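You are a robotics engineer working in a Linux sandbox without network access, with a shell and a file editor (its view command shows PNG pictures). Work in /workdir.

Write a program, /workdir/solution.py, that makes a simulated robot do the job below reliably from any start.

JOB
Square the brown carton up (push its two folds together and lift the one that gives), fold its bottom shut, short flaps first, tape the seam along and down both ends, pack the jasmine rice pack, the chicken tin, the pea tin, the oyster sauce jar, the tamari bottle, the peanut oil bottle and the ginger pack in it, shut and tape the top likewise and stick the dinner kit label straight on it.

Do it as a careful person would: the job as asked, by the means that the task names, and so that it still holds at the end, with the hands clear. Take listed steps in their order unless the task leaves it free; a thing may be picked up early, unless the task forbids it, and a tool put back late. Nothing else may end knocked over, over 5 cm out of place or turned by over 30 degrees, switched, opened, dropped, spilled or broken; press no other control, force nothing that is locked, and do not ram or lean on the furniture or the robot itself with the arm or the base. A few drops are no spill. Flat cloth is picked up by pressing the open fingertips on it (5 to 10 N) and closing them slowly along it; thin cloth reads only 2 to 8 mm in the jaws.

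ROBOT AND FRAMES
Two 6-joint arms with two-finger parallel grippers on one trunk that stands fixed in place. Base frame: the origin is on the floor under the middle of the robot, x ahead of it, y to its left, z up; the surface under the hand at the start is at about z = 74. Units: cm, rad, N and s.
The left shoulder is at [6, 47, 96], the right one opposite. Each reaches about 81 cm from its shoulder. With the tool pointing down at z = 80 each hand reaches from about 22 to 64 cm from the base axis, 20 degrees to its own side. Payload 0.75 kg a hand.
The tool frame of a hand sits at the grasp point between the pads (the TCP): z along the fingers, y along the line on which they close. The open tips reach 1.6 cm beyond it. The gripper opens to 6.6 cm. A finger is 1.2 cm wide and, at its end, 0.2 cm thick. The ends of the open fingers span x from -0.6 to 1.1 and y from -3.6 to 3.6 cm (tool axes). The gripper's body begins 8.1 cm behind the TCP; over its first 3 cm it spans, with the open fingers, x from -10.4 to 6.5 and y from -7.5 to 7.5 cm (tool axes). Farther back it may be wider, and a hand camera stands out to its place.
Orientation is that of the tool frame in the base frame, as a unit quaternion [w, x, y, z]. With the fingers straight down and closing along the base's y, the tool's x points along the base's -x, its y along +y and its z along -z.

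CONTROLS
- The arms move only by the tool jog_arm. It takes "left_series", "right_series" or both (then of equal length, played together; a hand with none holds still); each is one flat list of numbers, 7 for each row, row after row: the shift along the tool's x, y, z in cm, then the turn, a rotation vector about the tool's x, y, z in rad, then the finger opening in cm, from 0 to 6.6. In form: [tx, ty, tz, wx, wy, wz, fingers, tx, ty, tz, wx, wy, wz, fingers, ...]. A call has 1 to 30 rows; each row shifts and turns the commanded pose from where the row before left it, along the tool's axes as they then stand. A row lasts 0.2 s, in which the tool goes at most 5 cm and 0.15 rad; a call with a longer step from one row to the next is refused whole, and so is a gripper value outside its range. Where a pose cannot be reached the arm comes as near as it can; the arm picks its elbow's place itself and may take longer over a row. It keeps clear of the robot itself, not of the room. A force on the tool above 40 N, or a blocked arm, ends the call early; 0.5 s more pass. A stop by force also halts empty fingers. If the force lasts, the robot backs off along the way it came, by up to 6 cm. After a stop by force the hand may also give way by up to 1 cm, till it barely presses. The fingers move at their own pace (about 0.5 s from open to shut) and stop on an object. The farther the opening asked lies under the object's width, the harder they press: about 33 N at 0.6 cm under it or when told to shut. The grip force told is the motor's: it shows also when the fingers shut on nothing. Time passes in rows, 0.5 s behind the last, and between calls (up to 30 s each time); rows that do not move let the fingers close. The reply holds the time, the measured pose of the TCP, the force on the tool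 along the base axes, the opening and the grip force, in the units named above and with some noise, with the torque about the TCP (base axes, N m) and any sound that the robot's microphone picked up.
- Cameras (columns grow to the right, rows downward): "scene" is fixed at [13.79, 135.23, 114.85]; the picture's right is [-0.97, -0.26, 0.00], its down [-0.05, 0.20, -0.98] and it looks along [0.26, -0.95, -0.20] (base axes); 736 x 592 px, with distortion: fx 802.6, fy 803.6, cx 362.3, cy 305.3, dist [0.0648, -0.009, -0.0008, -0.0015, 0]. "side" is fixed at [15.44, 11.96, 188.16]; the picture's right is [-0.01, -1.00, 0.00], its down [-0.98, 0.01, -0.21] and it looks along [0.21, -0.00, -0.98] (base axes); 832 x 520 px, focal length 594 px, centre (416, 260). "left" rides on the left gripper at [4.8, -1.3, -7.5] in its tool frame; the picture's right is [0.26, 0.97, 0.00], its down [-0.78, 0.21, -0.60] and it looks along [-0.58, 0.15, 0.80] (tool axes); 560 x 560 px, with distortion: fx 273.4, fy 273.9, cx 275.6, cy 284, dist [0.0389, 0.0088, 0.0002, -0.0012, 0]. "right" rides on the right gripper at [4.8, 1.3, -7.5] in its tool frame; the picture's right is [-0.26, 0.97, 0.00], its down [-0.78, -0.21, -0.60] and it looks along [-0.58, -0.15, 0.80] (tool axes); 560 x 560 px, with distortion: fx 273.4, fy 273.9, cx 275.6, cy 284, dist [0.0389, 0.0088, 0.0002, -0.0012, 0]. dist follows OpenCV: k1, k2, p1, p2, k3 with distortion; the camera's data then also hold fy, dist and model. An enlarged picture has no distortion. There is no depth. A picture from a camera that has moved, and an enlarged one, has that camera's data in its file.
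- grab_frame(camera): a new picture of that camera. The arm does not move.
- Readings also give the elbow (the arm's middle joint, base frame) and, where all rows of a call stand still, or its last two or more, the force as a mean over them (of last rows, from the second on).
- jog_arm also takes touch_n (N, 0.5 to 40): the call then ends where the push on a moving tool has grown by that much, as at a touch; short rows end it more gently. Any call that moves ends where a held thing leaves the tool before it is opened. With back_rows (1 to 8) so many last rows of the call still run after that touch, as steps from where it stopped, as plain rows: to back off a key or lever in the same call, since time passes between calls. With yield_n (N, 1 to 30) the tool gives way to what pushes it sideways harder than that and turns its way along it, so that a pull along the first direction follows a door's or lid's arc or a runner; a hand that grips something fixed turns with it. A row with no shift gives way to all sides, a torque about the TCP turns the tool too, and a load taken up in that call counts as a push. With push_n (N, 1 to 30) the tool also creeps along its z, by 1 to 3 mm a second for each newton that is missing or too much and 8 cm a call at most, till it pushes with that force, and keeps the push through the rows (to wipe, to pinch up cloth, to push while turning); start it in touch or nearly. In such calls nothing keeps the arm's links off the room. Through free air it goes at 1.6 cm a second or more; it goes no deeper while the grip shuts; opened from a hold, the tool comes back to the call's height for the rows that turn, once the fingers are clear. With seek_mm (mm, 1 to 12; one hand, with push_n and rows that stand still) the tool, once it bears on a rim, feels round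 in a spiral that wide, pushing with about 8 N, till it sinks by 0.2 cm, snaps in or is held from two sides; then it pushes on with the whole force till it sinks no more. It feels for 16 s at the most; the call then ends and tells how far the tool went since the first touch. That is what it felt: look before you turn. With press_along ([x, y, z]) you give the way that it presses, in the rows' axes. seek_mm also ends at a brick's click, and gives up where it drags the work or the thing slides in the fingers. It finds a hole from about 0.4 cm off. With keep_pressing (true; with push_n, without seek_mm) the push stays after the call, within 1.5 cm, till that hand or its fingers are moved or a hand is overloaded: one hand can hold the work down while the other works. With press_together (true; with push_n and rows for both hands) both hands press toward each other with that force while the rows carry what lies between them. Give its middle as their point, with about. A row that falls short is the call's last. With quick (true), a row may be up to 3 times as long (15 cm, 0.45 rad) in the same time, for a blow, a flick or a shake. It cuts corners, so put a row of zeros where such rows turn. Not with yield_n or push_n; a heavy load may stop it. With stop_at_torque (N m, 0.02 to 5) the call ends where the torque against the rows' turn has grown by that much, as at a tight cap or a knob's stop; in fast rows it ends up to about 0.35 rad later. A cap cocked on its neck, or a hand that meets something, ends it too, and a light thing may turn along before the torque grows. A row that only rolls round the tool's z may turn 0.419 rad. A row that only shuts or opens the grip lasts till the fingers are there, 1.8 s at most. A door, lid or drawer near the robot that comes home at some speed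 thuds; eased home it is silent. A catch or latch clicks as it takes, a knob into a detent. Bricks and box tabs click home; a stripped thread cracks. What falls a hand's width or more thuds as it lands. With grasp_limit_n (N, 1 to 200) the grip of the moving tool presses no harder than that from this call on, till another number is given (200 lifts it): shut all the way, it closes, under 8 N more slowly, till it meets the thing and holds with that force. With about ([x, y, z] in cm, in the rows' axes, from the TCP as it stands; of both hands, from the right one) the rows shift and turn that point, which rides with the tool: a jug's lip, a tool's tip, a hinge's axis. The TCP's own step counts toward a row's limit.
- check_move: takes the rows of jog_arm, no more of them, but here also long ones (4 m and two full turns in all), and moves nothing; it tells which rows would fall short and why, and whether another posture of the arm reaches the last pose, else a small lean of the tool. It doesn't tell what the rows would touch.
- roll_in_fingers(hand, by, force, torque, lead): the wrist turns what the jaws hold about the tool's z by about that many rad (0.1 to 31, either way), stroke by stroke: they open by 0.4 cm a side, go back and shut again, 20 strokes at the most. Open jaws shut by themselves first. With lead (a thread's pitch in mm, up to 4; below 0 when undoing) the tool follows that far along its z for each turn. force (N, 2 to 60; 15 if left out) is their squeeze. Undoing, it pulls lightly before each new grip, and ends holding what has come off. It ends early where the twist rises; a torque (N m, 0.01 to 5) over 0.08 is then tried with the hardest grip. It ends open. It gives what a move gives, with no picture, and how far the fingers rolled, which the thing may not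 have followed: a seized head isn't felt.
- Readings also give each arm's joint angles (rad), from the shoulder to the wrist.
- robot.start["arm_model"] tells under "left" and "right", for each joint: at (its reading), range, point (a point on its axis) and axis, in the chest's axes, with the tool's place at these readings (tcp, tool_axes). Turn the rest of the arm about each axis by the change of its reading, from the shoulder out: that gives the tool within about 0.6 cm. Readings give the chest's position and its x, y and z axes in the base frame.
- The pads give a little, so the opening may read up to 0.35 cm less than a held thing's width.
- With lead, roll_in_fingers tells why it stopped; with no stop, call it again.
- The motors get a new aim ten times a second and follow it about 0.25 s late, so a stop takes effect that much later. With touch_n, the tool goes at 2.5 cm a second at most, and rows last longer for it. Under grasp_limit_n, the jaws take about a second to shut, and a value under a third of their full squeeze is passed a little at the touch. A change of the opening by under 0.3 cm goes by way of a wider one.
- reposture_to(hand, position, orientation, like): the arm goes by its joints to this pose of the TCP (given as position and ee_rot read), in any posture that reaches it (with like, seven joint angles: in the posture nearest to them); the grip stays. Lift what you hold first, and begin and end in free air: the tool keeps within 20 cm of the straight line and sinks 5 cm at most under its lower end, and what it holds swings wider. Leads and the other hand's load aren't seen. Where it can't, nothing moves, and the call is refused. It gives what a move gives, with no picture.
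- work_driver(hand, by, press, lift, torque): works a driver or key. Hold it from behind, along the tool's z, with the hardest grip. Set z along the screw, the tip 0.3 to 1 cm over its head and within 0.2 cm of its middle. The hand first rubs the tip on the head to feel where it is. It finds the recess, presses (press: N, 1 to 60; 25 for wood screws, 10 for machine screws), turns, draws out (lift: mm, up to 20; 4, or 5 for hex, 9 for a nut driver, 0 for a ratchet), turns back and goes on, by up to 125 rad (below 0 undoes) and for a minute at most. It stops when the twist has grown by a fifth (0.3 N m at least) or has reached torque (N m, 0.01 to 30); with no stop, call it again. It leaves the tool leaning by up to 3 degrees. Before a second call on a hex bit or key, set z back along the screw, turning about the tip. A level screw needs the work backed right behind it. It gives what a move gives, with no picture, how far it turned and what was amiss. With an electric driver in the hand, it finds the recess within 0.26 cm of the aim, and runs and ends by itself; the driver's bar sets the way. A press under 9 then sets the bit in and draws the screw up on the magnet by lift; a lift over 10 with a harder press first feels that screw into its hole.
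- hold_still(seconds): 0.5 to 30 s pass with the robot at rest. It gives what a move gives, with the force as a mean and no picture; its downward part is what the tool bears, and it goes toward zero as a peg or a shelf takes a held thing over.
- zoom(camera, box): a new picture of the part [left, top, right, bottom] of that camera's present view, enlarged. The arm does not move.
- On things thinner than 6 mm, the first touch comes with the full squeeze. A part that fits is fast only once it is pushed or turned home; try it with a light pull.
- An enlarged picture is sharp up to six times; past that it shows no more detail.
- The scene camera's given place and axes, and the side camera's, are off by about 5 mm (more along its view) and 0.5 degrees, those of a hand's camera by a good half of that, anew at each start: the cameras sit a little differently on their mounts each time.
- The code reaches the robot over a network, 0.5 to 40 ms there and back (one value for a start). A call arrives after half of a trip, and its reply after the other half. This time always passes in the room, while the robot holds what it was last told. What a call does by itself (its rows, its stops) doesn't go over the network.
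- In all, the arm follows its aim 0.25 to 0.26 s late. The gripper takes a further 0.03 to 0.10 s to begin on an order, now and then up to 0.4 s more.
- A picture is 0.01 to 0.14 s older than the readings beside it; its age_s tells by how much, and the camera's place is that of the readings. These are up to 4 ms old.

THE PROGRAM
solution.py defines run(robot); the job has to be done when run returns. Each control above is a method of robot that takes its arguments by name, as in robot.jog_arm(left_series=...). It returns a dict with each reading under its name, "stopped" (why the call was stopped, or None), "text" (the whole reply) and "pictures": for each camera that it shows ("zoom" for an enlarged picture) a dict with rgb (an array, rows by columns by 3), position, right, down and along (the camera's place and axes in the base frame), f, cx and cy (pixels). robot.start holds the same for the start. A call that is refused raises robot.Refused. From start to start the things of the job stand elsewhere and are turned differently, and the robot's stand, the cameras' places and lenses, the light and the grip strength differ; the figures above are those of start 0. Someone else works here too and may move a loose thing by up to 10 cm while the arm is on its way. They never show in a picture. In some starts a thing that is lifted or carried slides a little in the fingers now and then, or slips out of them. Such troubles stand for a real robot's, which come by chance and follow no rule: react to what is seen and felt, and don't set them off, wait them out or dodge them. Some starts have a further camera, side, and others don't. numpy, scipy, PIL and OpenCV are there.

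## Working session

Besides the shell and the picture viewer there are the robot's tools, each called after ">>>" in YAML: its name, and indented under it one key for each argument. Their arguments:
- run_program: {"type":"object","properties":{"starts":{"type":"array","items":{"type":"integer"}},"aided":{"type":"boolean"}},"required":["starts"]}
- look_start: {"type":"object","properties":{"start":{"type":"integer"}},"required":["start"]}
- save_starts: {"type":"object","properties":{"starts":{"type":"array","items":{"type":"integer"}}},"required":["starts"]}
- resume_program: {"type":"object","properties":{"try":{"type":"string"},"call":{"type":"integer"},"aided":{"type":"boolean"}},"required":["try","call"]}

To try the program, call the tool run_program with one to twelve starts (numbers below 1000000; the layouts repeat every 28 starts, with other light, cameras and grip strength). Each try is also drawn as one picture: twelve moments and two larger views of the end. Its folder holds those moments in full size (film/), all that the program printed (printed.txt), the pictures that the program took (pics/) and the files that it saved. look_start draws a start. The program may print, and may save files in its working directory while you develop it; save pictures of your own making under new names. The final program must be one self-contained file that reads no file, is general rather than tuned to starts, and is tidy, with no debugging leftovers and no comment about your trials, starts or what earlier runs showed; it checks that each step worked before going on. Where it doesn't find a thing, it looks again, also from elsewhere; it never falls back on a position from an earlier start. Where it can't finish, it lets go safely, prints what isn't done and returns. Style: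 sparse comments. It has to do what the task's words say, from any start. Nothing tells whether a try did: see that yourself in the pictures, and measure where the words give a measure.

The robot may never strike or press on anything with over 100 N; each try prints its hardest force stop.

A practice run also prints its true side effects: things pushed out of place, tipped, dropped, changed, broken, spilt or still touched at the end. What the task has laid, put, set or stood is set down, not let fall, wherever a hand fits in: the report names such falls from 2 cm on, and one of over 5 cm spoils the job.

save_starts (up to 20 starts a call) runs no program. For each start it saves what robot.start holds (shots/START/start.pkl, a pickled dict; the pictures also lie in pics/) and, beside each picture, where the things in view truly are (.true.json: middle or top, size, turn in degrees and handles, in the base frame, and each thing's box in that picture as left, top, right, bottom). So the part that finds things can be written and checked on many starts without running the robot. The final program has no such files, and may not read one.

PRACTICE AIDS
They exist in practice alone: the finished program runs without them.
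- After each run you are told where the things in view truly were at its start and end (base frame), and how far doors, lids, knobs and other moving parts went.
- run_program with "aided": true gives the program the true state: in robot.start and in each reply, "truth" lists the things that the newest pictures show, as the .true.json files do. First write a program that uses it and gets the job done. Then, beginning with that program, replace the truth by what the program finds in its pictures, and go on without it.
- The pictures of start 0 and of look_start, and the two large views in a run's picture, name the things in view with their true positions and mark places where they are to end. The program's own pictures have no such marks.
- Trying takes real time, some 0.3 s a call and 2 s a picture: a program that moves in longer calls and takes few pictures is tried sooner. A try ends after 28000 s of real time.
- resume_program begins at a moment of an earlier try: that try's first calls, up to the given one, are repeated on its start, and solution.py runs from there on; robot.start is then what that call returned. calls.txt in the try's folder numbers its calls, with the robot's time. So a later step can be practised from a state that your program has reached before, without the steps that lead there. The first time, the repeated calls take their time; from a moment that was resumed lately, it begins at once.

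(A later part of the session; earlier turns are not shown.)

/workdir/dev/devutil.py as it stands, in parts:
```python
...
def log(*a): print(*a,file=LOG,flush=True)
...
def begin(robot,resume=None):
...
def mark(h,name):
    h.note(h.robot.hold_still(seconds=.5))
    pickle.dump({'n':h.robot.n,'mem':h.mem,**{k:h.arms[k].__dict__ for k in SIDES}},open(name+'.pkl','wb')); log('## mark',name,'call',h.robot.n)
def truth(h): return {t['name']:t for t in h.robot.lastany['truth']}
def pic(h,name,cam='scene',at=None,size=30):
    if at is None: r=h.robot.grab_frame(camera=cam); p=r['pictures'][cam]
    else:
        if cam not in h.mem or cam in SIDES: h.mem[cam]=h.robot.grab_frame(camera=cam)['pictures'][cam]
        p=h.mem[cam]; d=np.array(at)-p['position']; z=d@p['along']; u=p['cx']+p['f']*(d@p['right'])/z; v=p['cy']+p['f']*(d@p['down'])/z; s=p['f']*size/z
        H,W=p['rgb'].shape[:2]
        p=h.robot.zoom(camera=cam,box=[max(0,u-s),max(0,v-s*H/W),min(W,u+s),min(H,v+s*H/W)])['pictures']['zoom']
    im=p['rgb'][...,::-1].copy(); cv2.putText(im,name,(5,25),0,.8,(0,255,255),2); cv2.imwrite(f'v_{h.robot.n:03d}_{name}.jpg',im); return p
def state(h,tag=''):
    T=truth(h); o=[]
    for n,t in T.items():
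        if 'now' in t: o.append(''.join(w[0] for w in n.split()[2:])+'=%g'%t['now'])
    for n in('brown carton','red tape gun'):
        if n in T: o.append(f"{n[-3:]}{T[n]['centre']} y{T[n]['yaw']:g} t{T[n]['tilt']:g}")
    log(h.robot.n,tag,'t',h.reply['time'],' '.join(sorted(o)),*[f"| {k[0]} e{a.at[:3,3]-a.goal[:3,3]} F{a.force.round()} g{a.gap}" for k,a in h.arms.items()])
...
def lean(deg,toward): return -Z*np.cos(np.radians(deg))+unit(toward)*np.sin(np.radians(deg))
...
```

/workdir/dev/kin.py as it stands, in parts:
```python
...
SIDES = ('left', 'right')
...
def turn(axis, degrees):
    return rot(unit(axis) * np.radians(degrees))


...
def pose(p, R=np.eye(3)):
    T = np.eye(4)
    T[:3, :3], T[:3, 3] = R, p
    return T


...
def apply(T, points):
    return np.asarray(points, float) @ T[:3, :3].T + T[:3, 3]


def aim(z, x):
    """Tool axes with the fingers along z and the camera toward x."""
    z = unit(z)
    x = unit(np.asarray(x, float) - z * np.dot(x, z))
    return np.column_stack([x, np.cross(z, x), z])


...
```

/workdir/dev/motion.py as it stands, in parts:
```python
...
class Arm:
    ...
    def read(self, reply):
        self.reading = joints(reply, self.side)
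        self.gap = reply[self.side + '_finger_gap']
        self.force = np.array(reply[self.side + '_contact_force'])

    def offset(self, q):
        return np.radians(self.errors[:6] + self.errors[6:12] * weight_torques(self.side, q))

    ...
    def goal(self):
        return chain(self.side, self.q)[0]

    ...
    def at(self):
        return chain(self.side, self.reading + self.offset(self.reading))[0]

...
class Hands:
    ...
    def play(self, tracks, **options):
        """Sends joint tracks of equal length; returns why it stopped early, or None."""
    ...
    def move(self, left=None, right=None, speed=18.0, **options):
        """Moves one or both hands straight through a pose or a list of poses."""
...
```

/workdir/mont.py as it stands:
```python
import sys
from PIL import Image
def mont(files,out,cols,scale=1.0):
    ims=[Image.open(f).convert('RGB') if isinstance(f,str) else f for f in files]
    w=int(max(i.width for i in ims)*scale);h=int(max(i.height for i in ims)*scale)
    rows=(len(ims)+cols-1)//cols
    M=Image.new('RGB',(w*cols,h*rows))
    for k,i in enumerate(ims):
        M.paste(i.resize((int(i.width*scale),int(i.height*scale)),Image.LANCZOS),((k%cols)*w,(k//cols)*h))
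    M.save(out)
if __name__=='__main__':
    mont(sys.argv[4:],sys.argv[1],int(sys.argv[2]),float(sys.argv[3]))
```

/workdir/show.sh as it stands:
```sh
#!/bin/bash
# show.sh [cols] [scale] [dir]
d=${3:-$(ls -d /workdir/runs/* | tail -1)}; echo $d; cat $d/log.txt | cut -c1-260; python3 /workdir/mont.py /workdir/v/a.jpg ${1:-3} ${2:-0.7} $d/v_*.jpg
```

>>> run_program:
  starts: [10]
  aided: true

```text
start 10: the program ran to its end; ended at 28 s after 25 calls; force stops 0; side effects: none; picture: runs/013_start10/film.png
truly, at the start (base frame, cm): brown carton middle [44.7, 3.0, 74.2], turned -90.0 degrees; jasmine rice pack middle [62.7, 18.1, 78.4], turned -31.0 degrees; brown carton inside top [39.7, 3.0, 82.3], turned -90.0 degrees; chicken tin middle [58.6, 41.3, 77.0], turned 8.0 degrees; pea tin middle [43.4, 34.5, 77.7], turned 139.0 degrees; oyster sauce jar middle [31.7, 31.9, 77.3], turned 37.0 degrees; tamari bottle middle [50.6, 19.4, 78.5], turned -114.0 degrees; peanut oil bottle middle [65.8, 39.4, 78.0], turned -88.0 degrees; ginger pack middle [44.0, 19.7, 77.0], turned -24.0 degrees; dinner kit label middle [66.7, -36.0, 81.5], turned -90.0 degrees; brown carton back bottom flap middle [35.1, -13.0, 75.1], turned to 0.0 degrees (shut 90.0, open 0.0); brown carton front bottom flap middle [35.1, 3.0, 74.2], turned to 0.0 degrees (shut 90.0, open 0.0); brown carton left bottom flap middle [35.5, 6.0, 74.8], turned to 0.0 degrees (shut 90.0, open 0.0); brown carton back wall middle [44.7, -13.0, 75.1], turned to 178.0 degrees (shut 90.0, open 0.0); brown carton left wall middle [44.7, 6.0, 74.8], turned to 2.0 degrees (shut 90.0, open 0.0); brown carton back top flap middle [54.3, -13.0, 75.1], turned to 0.0 degrees (shut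 90.0, open 0.0)
truly, at the end (base frame, cm): brown carton middle [51.8, 2.6, 74.2], turned -95.0 degrees; jasmine rice pack middle [62.7, 18.1, 78.4], turned -31.0 degrees; brown carton inside top [46.9, 3.0, 82.3], turned -95.0 degrees; chicken tin middle [58.6, 41.3, 77.0], turned 8.0 degrees; pea tin middle [43.4, 34.5, 77.7], turned 139.0 degrees; oyster sauce jar middle [31.7, 31.9, 77.3], turned 37.0 degrees; tamari bottle middle [50.6, 19.4, 78.5], turned -114.0 degrees; peanut oil bottle middle [65.8, 39.4, 78.0], turned -88.0 degrees; ginger pack middle [44.0, 19.7, 77.0], turned -24.0 degrees; dinner kit label middle [66.7, -36.0, 81.5], turned -90.0 degrees; brown carton right bottom flap middle [41.1, -15.5, 74.5], turned to 0.0 degrees (shut 90.0, open 0.0); brown carton back bottom flap middle [40.9, -12.5, 75.1], turned to 0.0 degrees (shut 90.0, open 0.0); brown carton front bottom flap middle [42.2, 3.4, 74.2], turned to 0.0 degrees (shut 90.0, open 0.0); brown carton left bottom flap middle [42.9, 6.4, 74.9], turned to -0.7 degrees (shut 90.0, open 0.0); brown carton back wall middle [50.5, -13.3, 75.1], turned to 178.0 degrees (shut 90.0, open 0.0); brown carton left wall middle [52.1, 5.6, 74.8], turned to 2.0 degrees (shut 90.0, open 0.0)
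truly, parts that move: brown carton back bottom flap turns from 90 (shut) to 0 (open) degrees: 0 at the start, 0 to 0 on the way, 0 at the end; brown carton front bottom flap turns from 90 (shut) to 0 (open) degrees: 0 at the start, -0.1 to 0.1 on the way, 0 at the end; brown carton left bottom flap turns from 90 (shut) to 0 (open) degrees: 0 at the start, -0.7 to 0.1 on the way, -0.7 at the end; brown carton back wall turns from 90 (shut) to 0 (open) degrees: 178 at the start, 178 to 178 on the way, 178 at the end; brown carton left wall turns from 90 (shut) to 0 (open) degrees: 2 at the start, 2 to 2 on the way, 2 at the end; brown carton back top flap turns from 90 (shut) to 0 (open) degrees: 0 at the start, 0 to 0 on the way, 0 at the end; brown carton front top flap turns from 90 (shut) to 0 (open) degrees: 0 at the start, 0 to 0 on the way, 0 at the end; brown carton right bottom flap turns from 90 (shut) to 0 (open) degrees: -0 at the start, -0 to -0 on the way, 0 at the end
```

```bash
cd /workdir; ./show.sh 4 .7
```

```text
/workdir/runs/013_start10
2  t 3.7 bbf=0 btf=0 bw=178 fbf=0 ftf=0 lw=2 ton[44.8, 3.1, 74.2] y-90 t0 | l e[0. 0. 0.] F[ 0.  0. -0.] g6.61 | r e[ 0.1 -0.1  0.6] F[-9. -9. 12.] g6.62
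3  t 5.0 bbf=0 btf=0 bw=178 fbf=0.1 ftf=0 lw=2 ton[49.0, 3.4, 74.2] y-93 t0 | l e[0. 0. 0.] F[0. 0. 0.] g6.61 | r e[0.  0.4 0.6] F[-11.  -8.   6.] g6.63
4  t 6.1 bbf=0 btf=0 bw=178 fbf=0.1 ftf=0 lw=2 ton[49.0, 3.4, 74.2] y-93 t0 | l e[0. 0. 0.] F[1. 0. 1.] g6.61 | r e[ 0.2 -0.1 -0.6] F[-0. -1. -4.] g6.63
7  t 17.3 bbf=0 btf=0 bw=178 fbf=0.1 lbf=0 lw=2 ton[49.0, 3.4, 74.2] y-93 t0 | l e[-0.2 -0.2  0.1] F[-2.  9.  5.] g0.0 | r e[-0.  -0.2 -0.3] F[ 6.  4. -4.] g6.63
10  t 18.6 bbf=0 bw=178 fbf=0.1 lbf=0 lw=2 rbf=-0 ton[50.2, 3.2, 74.2] y-95 t0 | l e[-0.   0.   0.1] F[-6.  9.  4.] g0.0 | r e[-0.1 -0.2 -0.4] F[ 6.  4. -4.] g6.63
11  t 19.6 bbf=0 bw=178 fbf=-0.1 lbf=0.1 lw=2 rbf=-0 ton[50.4, 2.9, 74.2] y-94 t0 | l e[ 0.3 -0.3  0.9] F[-5. 12. 12.] g0.0 | r e[-0.  -0.2 -0.3] F[ 4.  4. -4.] g6.63
12 1 t 20.8 bbf=0 bw=178 fbf=0 lbf=-0.7 lw=2 rbf=0 ton[51.3, 2.7, 74.2] y-94 t0 | l e[-0.1 -0.5  0.7] F[-7. 13.  8.] g0.99 | r e[-0.  -0.2 -0.3] F[ 4.  4. -4.] g6.63
15 2 t 21.5 bbf=0 bw=178 fbf=0 lbf=-0.7 lw=2 rbf=0 ton[51.8, 2.6, 74.2] y-95 t0 | l e[-0.1 -0.5  0.7] F[-8. 11.  9.] g1.92 | r e[-0.  -0.2 -0.3] F[ 4.  3. -4.] g6.63
16 3 t 22.7 bbf=0 bw=178 fbf=0 lbf=-0.7 lw=2 rbf=0 ton[51.8, 2.6, 74.2] y-95 t0 | l e[-0.1 -0.5  0.7] F[-3.  3.  2.] g2.96 | r e[-0.  -0.3 -0.3] F[ 4.  3. -4.] g6.63
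19 4 t 23.9 bbf=0 bw=178 fbf=0 lbf=-0.7 lw=2 rbf=0 ton[51.8, 2.6, 74.2] y-95 t0 | l e[-0.1 -0.5  0.7] F[-2. -0.  0.] g4.01 | r e[ 0.  -0.3 -0.3] F[ 3.  2. -4.] g6.63
## mark held call 20
24  t 26.6 bbf=0 bw=178 fbf=0 lbf=-0.7 lw=2 rbf=0 ton[51.8, 2.6, 74.2] y-95 t0 | l e[-0.2  0.2 -0.6] F[  3. -11.  -6.] g0.0 | r e[ 0.  -0.3 -0.3] F[ 3.  3. -4.] g6.63
## mark spread call 25
```

View /workdir/v/a.jpg

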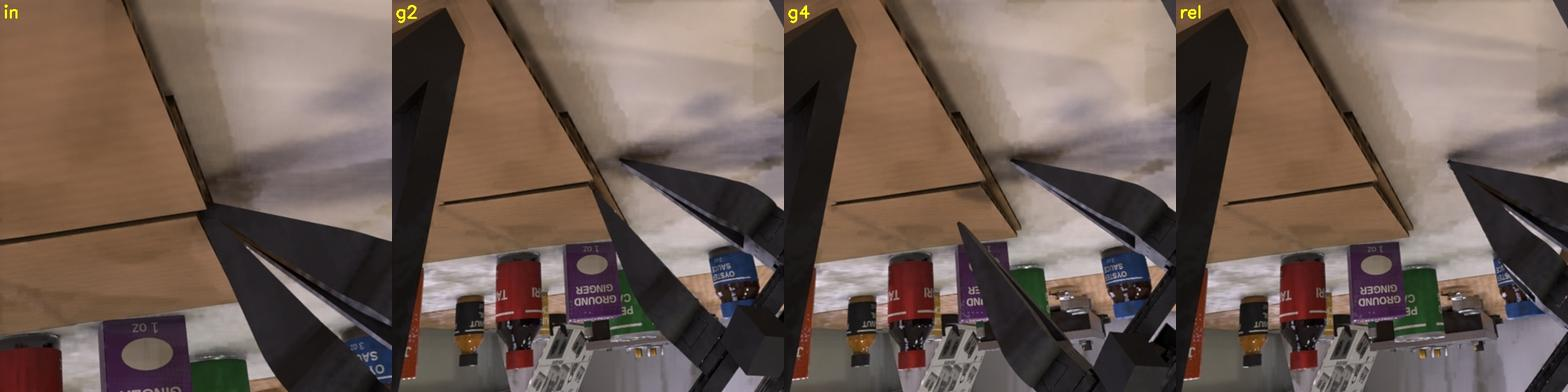

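```bash
cd /workdir; ls; ls dev runs; cat solution.py
```

```text
dev
mont.py
pics
runs
shots
show.sh
solution.py
start0
summ.py
v
dev:
__pycache__
a1.py
a2.py
a3.py
a4.py
a5.py
bot0.py
cal.pkl
calib.pkl
calposes.py
devutil.py
kin.py
motion.py
truecam.py

runs:
003_start2
004_start38
005_start10
005_start11
005_start24
005_start26
006_start24
007_start26
008_start26
009_start26
010_start26
011_start26
012_start26
013_start10
import sys; sys.path.insert(0,'/workdir/dev')
from devutil import *
def run(robot):
    h=begin(robot); o=vec(44.7,3,74)
    D=lambda x,z:tip(o+[x,-8,z],lean(20,[1,1,0]),[-1,-1,0])
    h.move(right=D(0,6)); h.move(right=D(0,.5),speed=5); state(h); h.move(right=D(4,.5),speed=5); state(h); h.move(right=D(4,8)); state(h)
    o[:2]=truth(h)['brown carton']['centre'][:2]
    h.left.grip=0
    def W(x,z,g=0,t=42):
        T=tip(o+[x,-3,z],lean(t,X),-Y); s=np.sign(T[2,1]); return T@pose([0,s*g/2,0])
    h.swing(W(-14.5,12),pose(o+[-15,-20,4],aim(lean(25,Y),-Y)))
    h.move(W(-14.5,.5),speed=6); state(h)
    h.move(W(-12.3,.5),speed=3); pic(h,'in','right',o+[-12,-4,1],6); state(h)
    h.move(W(-12.3,-.5),speed=3); state(h)
    for g in (1,2,3,4):
        h.left.grip=g; h.move(W(-12.3,-.5,g),speed=3)
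        if g in(2,4): pic(h,f'g{g}','right',o+[-10,-4,2],10)
        state(h,g)
    mark(h,'held')
    h.left.grip=0; h.move(W(-12.3,.5),speed=4); h.move(W(-14.5,1)); pic(h,'rel','right',o+[-10,-4,2],10); state(h)
    mark(h,'spread')
```

```bash
cd /workdir/dev; cat kin.py motion.py devutil.py; cat ../show.sh
```

```text
import numpy as np
from scipy.spatial.transform import Rotation

TABLE = 74.0
SIDES = ('left', 'right')
SHOULDER = {'left': np.array([6.0, 47.0, 96.0]), 'right': np.array([6.0, -47.0, 96.0])}
UPPER, KINK, FORE, HAND = 30.58, 0.196, 30.0, 19.98
LOW = np.array([-3.05, -1.81, 0.25, -3.05, -1.83, -3.05])
HIGH = np.array([3.05, 1.22, 3.10, 3.05, 2.19, 3.05])
X, Y, Z = np.eye(3)


def vec(*a):
    return np.array(a, float)


def unit(v):
    v = np.asarray(v, float)
    return v / np.linalg.norm(v)


def rot(v):
    return Rotation.from_rotvec(v).as_matrix()


def rotvec(R):
    return Rotation.from_matrix(R).as_rotvec()


def turn(axis, degrees):
    return rot(unit(axis) * np.radians(degrees))


def rot_y(a):
    c, s = np.cos(a), np.sin(a)
    return np.array([[c, 0, s], [0, 1, 0], [-s, 0, c]])


def rot_z(a):
    c, s = np.cos(a), np.sin(a)
    return np.array([[c, -s, 0], [s, c, 0], [0, 0, 1]])


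def wrap(a):
    return (a + np.pi) % (2 * np.pi) - np.pi


def pose(p, R=np.eye(3)):
    T = np.eye(4)
    T[:3, :3], T[:3, 3] = R, p
    return T


def inv(T):
    return pose(-T[:3, :3].T @ T[:3, 3], T[:3, :3].T)


def apply(T, points):
    return np.asarray(points, float) @ T[:3, :3].T + T[:3, 3]


def aim(z, x):
    """Tool axes with the fingers along z and the camera toward x."""
    z = unit(z)
    x = unit(np.asarray(x, float) - z * np.dot(x, z))
    return np.column_stack([x, np.cross(z, x), z])


def chain(side, q):
    """Tool pose, and a point on each joint's axis with its direction."""
    R0 = rot_z(q[0])
    elbow = SHOULDER[side] + R0 @ rot_y(q[1] + KINK) @ Z * UPPER
    R2 = R0 @ rot_y(q[1] + q[2])
    wrist = elbow + R2[:, 2] * FORE
    R3 = R2 @ rot_z(q[3])
    R = R3 @ rot_y(q[4]) @ rot_z(q[5])
    points = np.array([SHOULDER[side], SHOULDER[side], elbow, wrist, wrist, wrist])
    axes = np.array([Z, R0[:, 1], R0[:, 1], R2[:, 2], R3[:, 1], R[:, 2]])
    return pose(wrist + R[:, 2] * HAND, R), points, axes


def jacobian(side, q):
    T, points, axes = chain(side, q)
    return np.vstack([np.cross(axes, T[:3, 3] - points).T, axes.T])


def postures(side, T):
    """Both wrist postures for a tool pose; none when it is out of reach."""
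    R = T[:3, :3]
    w = T[:3, 3] - R[:, 2] * HAND - SHOULDER[side]
    d = np.linalg.norm(w)
    if not 12 < d < UPPER + FORE - 0.05:
        return []
    bend = np.arccos((d * d - UPPER ** 2 - FORE ** 2) / (2 * UPPER * FORE))
    q0 = np.arctan2(w[1], w[0])
    q1 = np.arccos(w[2] / d) - np.arctan2(FORE * np.sin(bend), UPPER + FORE * np.cos(bend)) - KINK
    q2 = bend + KINK
    W = (rot_z(q0) @ rot_y(q1 + q2)).T @ R
    q3, q4, q5 = np.arctan2(W[1, 2], W[0, 2]), np.arccos(np.clip(W[2, 2], -1, 1)), np.arctan2(W[2, 1], -W[2, 0])
    return [vec(q0, q1, q2, q3, q4, q5), vec(q0, q1, q2, wrap(q3 + np.pi), -q4, wrap(q5 + np.pi))]


def joints(reply, side):
    s = -1 if side == 'left' else 1
    return np.delete(reply[side + '_joint angles'], 2) * vec(s, 1, 1, s, 1, s)


def tool_pose(reply, side):
    return pose(reply[side + '_position'], Rotation.from_quat(np.roll(reply[side + '_ee_rot'], -1)).as_matrix())


def blend(A, B, t):
    return pose(A[:3, 3] + t * (B[:3, 3] - A[:3, 3]), A[:3, :3] @ rot(t * rotvec(A[:3, :3].T @ B[:3, :3])))


def weight_torques(side, q):
    T, points, axes = chain(side, q)
    masses = ((0.8, 0.35 * points[1] + 0.65 * points[2], 2), (0.75, 0.4 * points[2] + 0.6 * points[3], 3),
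              (1.0, points[3] + 9 * T[:3, 2], 6))
    torque = np.zeros(6)
    for mass, centre, n in masses:
        arm = centre - points[:n]
        torque[:n] += 0.0981 * mass * (arm[:, 0] * axes[:n, 1] - arm[:, 1] * axes[:n, 0])
    return torque
from kin import *

DROOP = vec(0, 2.7, 2.0, 5.0, 4.0, 0) / 1000
DRAG = vec(4, 16, 10, 5, 6, 5) / 1000
OPEN = 6.6


class Trouble(Exception):
    pass


class Arm:
    """Keeps the commanded joints and the measured errors of one arm."""

    def __init__(self, side, reply):
        self.side = side
        self.sign = 1 if side == 'left' else -1
        self.errors = np.zeros(18)
        self.grip = OPEN
        self.read(reply)
        self.resync()

    def read(self, reply):
        self.reading = joints(reply, self.side)
        self.gap = reply[self.side + '_finger_gap']
        self.force = np.array(reply[self.side + '_contact_force'])

    def offset(self, q):
        return np.radians(self.errors[:6] + self.errors[6:12] * weight_torques(self.side, q))

    def resync(self):
        self.sent = chain(self.side, self.reading - DROOP * weight_torques(self.side, self.reading))[0]
        self.q = self.reading + self.offset(self.reading)
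        self.drag = np.zeros(6)
        self.trim = np.zeros(6)

    @property
    def goal(self):
        return chain(self.side, self.q)[0]

    @property
    def at(self):
        return chain(self.side, self.reading + self.offset(self.reading))[0]

    def solve(self, T, like=None):
        like = self.q if like is None else like
        options = [q for q in postures(self.side, T) if (q > LOW).all() and (q < HIGH).all()]
        if not options:
            raise Trouble(f'the {self.side} hand cannot reach {T[:3, 3].round()}')
        return min(options, key=lambda q: np.abs(q - like).sum())

    def row(self, q):
        self.drag = np.clip(self.drag + (q - self.q) / 0.008, -1, 1)
        self.q = q
        T = chain(self.side, q - self.offset(q) - DROOP * weight_torques(self.side, q) + DRAG * self.drag + self.trim)[0]
        step = inv(self.sent) @ T
        shift, spin = step[:3, 3], rotvec(step[:3, :3])
        shift, spin = shift / max(1, np.linalg.norm(shift) / 4.99), spin / max(1, np.linalg.norm(spin) / 0.149)
        self.sent = self.sent @ pose(shift, rot(spin))
        return [float(v) for v in (*shift, *spin, self.grip)]


class Hands:
    def __init__(self, robot):
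        self.robot = robot
        self.arms = {side: Arm(side, robot.start) for side in SIDES}
        self.left, self.right = self.arms['left'], self.arms['right']
        self.reply = robot.start

    def note(self, reply):
        self.reply = reply
        for arm in self.arms.values():
            arm.read(reply)

    def play(self, tracks, **options):
        """Sends joint tracks of equal length; returns why it stopped early, or None."""
        count = len(next(iter(tracks.values())))
        for first in range(0, count, 30):
            series = {side + '_series': [v for q in track[first:first + 30] for v in self.arms[side].row(q)]
                      for side, track in tracks.items()}
            self.note(self.robot.jog_arm(**series, **options))
            why = self.reply['stopped'] or next((key for key in self.reply if 'out of reach' in key), None)
            if why:
                for side in tracks:
                    self.arms[side].resync()
                return why
        return None

    def move(self, left=None, right=None, speed=18.0, **options):
        """Moves one or both hands straight through a pose or a list of poses."""
        ways = {side: [self.arms[side].goal] + (way if isinstance(way, list) else [way])
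                for side, way in (('left', left), ('right', right)) if way is not None}
        legs = max(len(way) for way in ways.values()) - 1
        ways = {side: way + way[-1:] * (legs + 1 - len(way)) for side, way in ways.items()}
        steps = [[inv(way[k]) @ way[k + 1] for way in ways.values()] for k in range(legs)]
        spin = min(0.12, 0.02 * speed)
        clock = np.cumsum([0] + [max(max(np.linalg.norm(D[:3, 3]) / (0.2 * speed),
                                         np.linalg.norm(rotvec(D[:3, :3])) / spin, 1e-3) for D in step) for step in steps])
        rows = int(np.ceil(clock[-1]))
        tracks = {}
        for side, way in ways.items():
            q, tracks[side] = self.arms[side].q, []
            for s in np.interp(np.arange(1, rows + 1) * clock[-1] / rows, clock, np.arange(legs + 1)):
                k = min(int(s), legs - 1)
                q = self.arms[side].solve(blend(way[k], way[k + 1], s - k), q)
                tracks[side].append(q)
        return self.play(tracks, **options)

    def swing(self, left=None, right=None):
        """Moves through free air by the joints."""
        ends = {side: q if q.ndim == 1 else self.arms[side].solve(q)
                for side, q in (('left', left), ('right', right)) if q is not None}
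        rows = 1
        for side, q in ends.items():
            way = [chain(side, p)[0] for p in np.linspace(self.arms[side].q, q, 21)]
            for A, B in zip(way, way[1:]):
                D = inv(A) @ B
                rows = max(rows, 20 * np.linalg.norm(D[:3, 3]) / 4.2, 20 * np.linalg.norm(rotvec(D[:3, :3])) / 0.13)
            rows = max(rows, np.abs(q - self.arms[side].q).max() / 0.2)
        return self.play({side: np.linspace(self.arms[side].q, q, int(rows) + 2)[1:] for side, q in ends.items()})

    def grip(self, left=None, right=None, **options):
        tracks = {}
        for side, gap in (('left', left), ('right', right)):
            if gap is not None:
                self.arms[side].grip = gap
                tracks[side] = [self.arms[side].q]
        return self.play(tracks, **options)
import pickle, os, time, cv2, traceback
from motion import *
np.set_printoptions(precision=1,suppress=True,linewidth=200)
LOG=open('log.txt','w')
def log(*a): print(*a,file=LOG,flush=True)
class Counting:
    def __init__(s,robot): s.r=robot; s.start=robot.start; s.Refused=robot.Refused; s.n=0
    def __getattr__(s,name):
        def call(**k):
            s.n+=1; r=getattr(s.r,name)(**k); s.lastany=r
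            if r['stopped']: log('   !! call',s.n,'stopped:',r['stopped'])
            extra={a:b for a,b in r.items() if a not in KNOWN and 'joints allow' not in a and 'stopped' not in a and not a.startswith(('left_','right_'))}
            if extra and name!='zoom': log('   -- call',s.n,extra)
            if name=='jog_arm' and any('out of reach' in a for a in r): raise SystemExit
            return r
        return call
KNOWN={'stopped','text','time','chest position','chest axes','pictures','truth','taken','stops so far'}
def begin(robot,resume=None):
    robot=Counting(robot); h=Hands(robot)
    if resume:
        st=pickle.load(open(f'/workdir/runs/{resume}.pkl','rb')); robot.n=st['n']
        for k in SIDES: h.arms[k].__dict__.update(st[k])
        h.mem=st['mem']
    else:
        c=pickle.load(open('/workdir/dev/calib.pkl','rb'))[tuple(robot.start['pictures']['scene']['position'])]
        for k in SIDES: h.arms[k].errors=c[k]; h.arms[k].resync()
        h.mem={}
    return h
def mark(h,name):
    h.note(h.robot.hold_still(seconds=.5))
    pickle.dump({'n':h.robot.n,'mem':h.mem,**{k:h.arms[k].__dict__ for k in SIDES}},open(name+'.pkl','wb')); log('## mark',name,'call',h.robot.n)
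def truth(h): return {t['name']:t for t in h.robot.lastany['truth']}
def pic(h,name,cam='scene',at=None,size=30):
    if at is None: r=h.robot.grab_frame(camera=cam); p=r['pictures'][cam]
    else:
        if cam not in h.mem or cam in SIDES: h.mem[cam]=h.robot.grab_frame(camera=cam)['pictures'][cam]
        p=h.mem[cam]; d=np.array(at)-p['position']; z=d@p['along']; u=p['cx']+p['f']*(d@p['right'])/z; v=p['cy']+p['f']*(d@p['down'])/z; s=p['f']*size/z
        H,W=p['rgb'].shape[:2]
        p=h.robot.zoom(camera=cam,box=[max(0,u-s),max(0,v-s*H/W),min(W,u+s),min(H,v+s*H/W)])['pictures']['zoom']
    im=p['rgb'][...,::-1].copy(); cv2.putText(im,name,(5,25),0,.8,(0,255,255),2); cv2.imwrite(f'v_{h.robot.n:03d}_{name}.jpg',im); return p
def state(h,tag=''):
    T=truth(h); o=[]
    for n,t in T.items():
        if 'now' in t: o.append(''.join(w[0] for w in n.split()[2:])+'=%g'%t['now'])
    for n in('brown carton','red tape gun'):
        if n in T: o.append(f"{n[-3:]}{T[n]['centre']} y{T[n]['yaw']:g} t{T[n]['tilt']:g}")
    log(h.robot.n,tag,'t',h.reply['time'],' '.join(sorted(o)),*[f"| {k[0]} e{a.at[:3,3]-a.goal[:3,3]} F{a.force.round()} g{a.gap}" for k,a in h.arms.items()])
TIP=pose([0.25,0,1.6])
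def tip(p,z,x): return pose(p,aim(z,x))@inv(TIP)
def lean(deg,toward): return -Z*np.cos(np.radians(deg))+unit(toward)*np.sin(np.radians(deg))
CAM={'left':pose([4.8,-1.3,-7.5],aim([-.577,.153,.802],[.257,.966,0])),'right':pose([4.8,1.3,-7.5],aim([-.577,-.153,.802],[-.257,.966,0]))}
def campose(side,pos,look,right): return pose(pos,aim(np.array(look)-pos,right))@inv(CAM[side])
#!/bin/bash
# show.sh [cols] [scale] [dir]
d=${3:-$(ls -d /workdir/runs/* | tail -1)}; echo $d; cat $d/log.txt | cut -c1-260; python3 /workdir/mont.py /workdir/v/a.jpg ${1:-3} ${2:-0.7} $d/v_*.jpg
```

View /workdir/start0/pics/000_side.png

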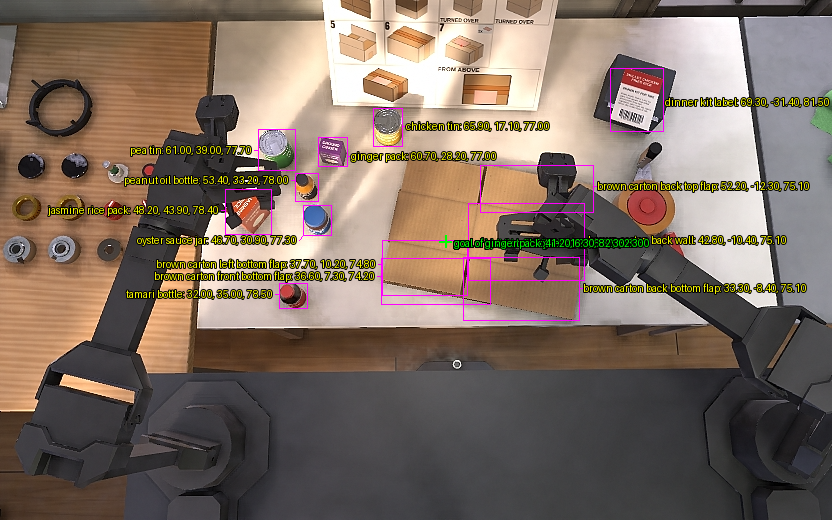

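```bash
cd /workdir; python3 - <<'E'
import re
s=open('dev/motion.py').read()
s=s.replace('''    def grip(self, left''','''    def settle(self, *sides, within=0.1, tries=5):
        """Trims the command until the hands read where they were sent."""
        for _ in range(tries):
            arms = [self.arms[side] for side in sides]
            arms = [arm for arm in arms if np.linalg.norm(arm.lag) > within]
            if not arms:
                return
            for arm in arms:
                arm.trim = np.clip(arm.trim + 0.8 * (arm.q - arm.reading - arm.offset(arm.reading)), -0.04, 0.04)
            self.play({arm.side: [arm.q] for arm in arms})

    def grip(self, left''')
s=s.replace('''    def solve(self, T''','''    @property
    def lag(self):
        return self.at[:3, 3] - self.goal[:3, 3]

    def solve(self, T''')
s=s.replace('''        self.drag = np.clip(self.drag + (q - self.q) / 0.008, -1, 1)
''','''        self.drag = np.clip(self.drag + (q - self.q) / 0.008, -1, 1)
        self.trim = self.trim * np.exp(-np.linalg.norm(q - self.q) / 0.5)
''')
open('dev/motion.py','w').write(s)
s=open('dev/devutil.py').read()
s+='''
START=int(os.getcwd().split('start')[-1]) if 'start' in os.getcwd() else -1
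def cframe(h):
    t=truth(h)['brown carton']; return pose([*t['centre'][:2],74],turn(Z,t['yaw']+90))
def shear(h):
    return [t['now'] for n,t in truth(h).items() if 'now' in t and 'wall' in n]
'''
open('dev/devutil.py','w').write(s)
E
cat > solution.py <<'E'
import sys; sys.path.insert(0,'/workdir/dev')
from devutil import *
def run(robot):
    h=begin(robot); h.left.grip=h.right.grip=0
    h.grip(0,0)
    for n,t in truth(h).items(): log(t)
    hA,hC={10:(.32,.9),11:(.5,1.1),24:(.2,.7),26:(.4,.9)}[START]
    for dz in (0,.15,-.15):
        F=cframe(h)
        def P(s,y,z,t=40):
            R=aim(lean(t,-s*Y),X); T=F@pose([0,y,z],R); return T@pose([-.25,np.sign(R[1,1])*s*.2,-1.6])
        h.move(P(1,13,6),P(-1,-29,6))
        h.move(P(1,11.8,hA),P(-1,-27.8,hC+dz),speed=6); state(h,'down')
        h.move(P(1,11.3,hA),P(-1,-27.3,hC+dz),speed=3); state(h,'near'); h.settle(*SIDES,within=.06); state(h,'settled')
        h.move(P(1,10.5,hA),P(-1,-26.5,hC+dz),speed=2); state(h,'touch')
        if dz==0: pic(h,'L','left',apply(F,[0,11,.3]),2); pic(h,'R','right',apply(F,[0,-27,.9]),2)
        h.move(P(1,9,hA),P(-1,-25,hC+dz+1),speed=2); state(h,'sq1')
        h.move(P(1,7,hA),P(-1,-23,hC+dz+2),speed=2); state(h,'sq2')
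        mark(h,'sq')
        if max(np.abs(shear(h)))>5: pic(h,'open','side',F[:3,3],30); break
        h.move(P(1,10,hA),P(-1,-26,hC+dz),speed=4)
        h.move(P(1,13,hA),P(-1,-29,hC+dz),speed=4)
E
```

```text
(no output)
```

>>> run_program:
  starts: [10,26]
  aided: true

```text
start 10: the program ran to its end; ended at 6 s after 2 calls; force stops 0; side effects: none; picture: runs/014_start10/film.png
truly, at the start (base frame, cm): brown carton middle [44.7, 3.0, 74.2], turned -90.0 degrees; jasmine rice pack middle [62.7, 18.1, 78.4], turned -31.0 degrees; brown carton inside top [39.7, 3.0, 82.3], turned -90.0 degrees; chicken tin middle [58.6, 41.3, 77.0], turned 8.0 degrees; pea tin middle [43.4, 34.5, 77.7], turned 139.0 degrees; oyster sauce jar middle [31.7, 31.9, 77.3], turned 37.0 degrees; tamari bottle middle [50.6, 19.4, 78.5], turned -114.0 degrees; peanut oil bottle middle [65.8, 39.4, 78.0], turned -88.0 degrees; ginger pack middle [44.0, 19.7, 77.0], turned -24.0 degrees; dinner kit label middle [66.7, -36.0, 81.5], turned -90.0 degrees; brown carton back bottom flap middle [35.1, -13.0, 75.1], turned to 0.0 degrees (shut 90.0, open 0.0); brown carton front bottom flap middle [35.1, 3.0, 74.2], turned to 0.0 degrees (shut 90.0, open 0.0); brown carton left bottom flap middle [35.5, 6.0, 74.8], turned to 0.0 degrees (shut 90.0, open 0.0); brown carton back wall middle [44.7, -13.0, 75.1], turned to 178.0 degrees (shut 90.0, open 0.0); brown carton left wall middle [44.7, 6.0, 74.8], turned to 2.0 degrees (shut 90.0, open 0.0); brown carton back top flap middle [54.3, -13.0, 75.1], turned to 0.0 degrees (shut 90.0, open 0.0)
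truly, at the end (base frame, cm): brown carton middle [44.7, 3.0, 74.2], turned -90.0 degrees; jasmine rice pack middle [62.7, 18.1, 78.4], turned -31.0 degrees; brown carton inside top [39.7, 3.0, 82.3], turned -90.0 degrees; chicken tin middle [58.6, 41.3, 77.0], turned 8.0 degrees; pea tin middle [43.4, 34.5, 77.7], turned 139.0 degrees; oyster sauce jar middle [31.7, 31.9, 77.3], turned 37.0 degrees; tamari bottle middle [50.6, 19.4, 78.5], turned -114.0 degrees; peanut oil bottle middle [65.8, 39.4, 78.0], turned -88.0 degrees; ginger pack middle [44.0, 19.7, 77.0], turned -24.0 degrees; dinner kit label middle [66.7, -36.0, 81.5], turned -90.0 degrees; brown carton right wall middle [44.7, -16.0, 74.5], turned to 2.0 degrees (shut 90.0, open 0.0); brown carton back wall middle [44.7, -13.0, 75.1], turned to 178.0 degrees (shut 90.0, open 0.0); brown carton right bottom flap middle [35.5, -16.0, 74.5], turned to -0.0 degrees (shut 90.0, open 0.0); brown carton right top flap middle [53.9, -16.0, 74.5], turned to -0.0 degrees (shut 90.0, open 0.0); red tape gun middle [46.1, -38.6, 76.9], turned 10.0 degrees; brown carton left wall middle [44.7, 6.0, 74.8], turned to 2.0 degrees (shut 90.0, open 0.0)
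truly, parts that move: brown carton back bottom flap turns from 90 (shut) to 0 (open) degrees: 0 at the start, 0 to 0 on the way, 0 at the end; brown carton front bottom flap turns from 90 (shut) to 0 (open) degrees: 0 at the start, 0 to 0 on the way, 0 at the end; brown carton left bottom flap turns from 90 (shut) to 0 (open) degrees: 0 at the start, 0 to 0 on the way, 0 at the end; brown carton back wall turns from 90 (shut) to 0 (open) degrees: 178 at the start, 178 to 178 on the way, 178 at the end; brown carton left wall turns from 90 (shut) to 0 (open) degrees: 2 at the start, 2 to 2 on the way, 2 at the end; brown carton back top flap turns from 90 (shut) to 0 (open) degrees: 0 at the start, 0 to 0 on the way, 0 at the end; brown carton right wall turns from 90 (shut) to 0 (open) degrees: 2 at the start, 2 to 2 on the way, 2 at the end; brown carton right bottom flap turns from 90 (shut) to 0 (open) degrees: -0 at the start, -0 to -0 on the way, -0 at the end

start 26: the program ran to its end; ended at 17 s after 15 calls; force stops 1, the hardest at 40 N; side effects: kit carton is still touched; kit carton left is still touched; picture: runs/014_start26/film.png
truly, at the start (base frame, cm): brown carton middle [44.7, 8.0, 74.2], turned -90.0 degrees; jasmine rice pack middle [31.3, 38.6, 78.4], turned 162.0 degrees; brown carton inside top [39.7, 8.0, 82.3], turned -90.0 degrees; chicken tin middle [53.1, 30.5, 77.0], turned 168.0 degrees; pea tin middle [63.1, 13.4, 77.7], turned 106.0 degrees; oyster sauce jar middle [35.6, 47.8, 77.3], turned -118.0 degrees; tamari bottle middle [61.1, 44.0, 78.5], turned 158.0 degrees; peanut oil bottle middle [52.9, 22.9, 78.0], turned 94.0 degrees; ginger pack middle [38.9, 40.2, 77.0], turned 29.0 degrees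; dinner kit label middle [66.7, -31.0, 81.5], turned -90.0 degrees; brown carton back bottom flap middle [35.1, -8.0, 75.1], turned to 0.0 degrees (shut 90.0, open 0.0); brown carton front bottom flap middle [35.1, 8.0, 74.2], turned to 0.0 degrees (shut 90.0, open 0.0); brown carton left bottom flap middle [35.5, 11.0, 74.8], turned to 0.0 degrees (shut 90.0, open 0.0); brown carton back wall middle [44.7, -8.0, 75.1], turned to 178.0 degrees (shut 90.0, open 0.0); brown carton left wall middle [44.7, 11.0, 74.8], turned to 2.0 degrees (shut 90.0, open 0.0); brown carton back top flap middle [54.3, -8.0, 75.1], turned to 0.0 degrees (shut 90.0, open 0.0)
truly, at the end (base frame, cm): brown carton middle [44.8, 4.1, 74.2], turned -90.0 degrees; jasmine rice pack middle [31.3, 38.6, 78.4], turned 162.0 degrees; brown carton inside top [39.9, 4.1, 82.3], turned -90.0 degrees; chicken tin middle [53.1, 30.5, 77.0], turned 168.0 degrees; pea tin middle [63.1, 13.4, 77.7], turned 106.0 degrees; oyster sauce jar middle [35.6, 47.8, 77.3], turned -118.0 degrees; tamari bottle middle [61.1, 44.0, 78.5], turned 158.0 degrees; peanut oil bottle middle [52.9, 22.9, 78.0], turned 94.0 degrees; ginger pack middle [38.9, 40.2, 77.0], turned 29.0 degrees; dinner kit label middle [66.7, -31.0, 81.5], turned -90.0 degrees; brown carton back wall middle [44.7, -11.9, 75.1], turned to 178.0 degrees (shut 90.0, open 0.0); brown carton left wall middle [44.8, 7.1, 74.8], turned to 2.0 degrees (shut 90.0, open 0.0); brown carton back bottom flap middle [35.1, -11.9, 75.1], turned to 0.0 degrees (shut 90.0, open 0.0); brown carton back top flap middle [54.4, -12.0, 75.1], turned to 0.0 degrees (shut 90.0, open 0.0); brown carton left bottom flap middle [35.6, 7.1, 74.8], turned to 0.0 degrees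 (shut 90.0, open 0.0); brown carton left top flap middle [54.1, 7.0, 74.8], turned to 0.0 degrees (shut 90.0, open 0.0)
truly, parts that move: brown carton back bottom flap turns from 90 (shut) to 0 (open) degrees: 0 at the start, 0 to 0 on the way, 0 at the end; brown carton front bottom flap turns from 90 (shut) to 0 (open) degrees: 0 at the start, 0 to 0 on the way, 0 at the end; brown carton left bottom flap turns from 90 (shut) to 0 (open) degrees: 0 at the start, 0 to 0 on the way, 0 at the end; brown carton back wall turns from 90 (shut) to 0 (open) degrees: 178 at the start, 178 to 178 on the way, 178 at the end; brown carton left wall turns from 90 (shut) to 0 (open) degrees: 2 at the start, 2 to 2 on the way, 2 at the end; brown carton back top flap turns from 90 (shut) to 0 (open) degrees: 0 at the start, 0 to 0 on the way, 0 at the end; brown carton left top flap turns from 90 (shut) to 0 (open) degrees: 0 at the start, 0 to 0 on the way, 0 at the end; brown carton right wall turns from 90 (shut) to 0 (open) degrees: 2 at the start, 2 to 2 on the way, 2 at the end
```

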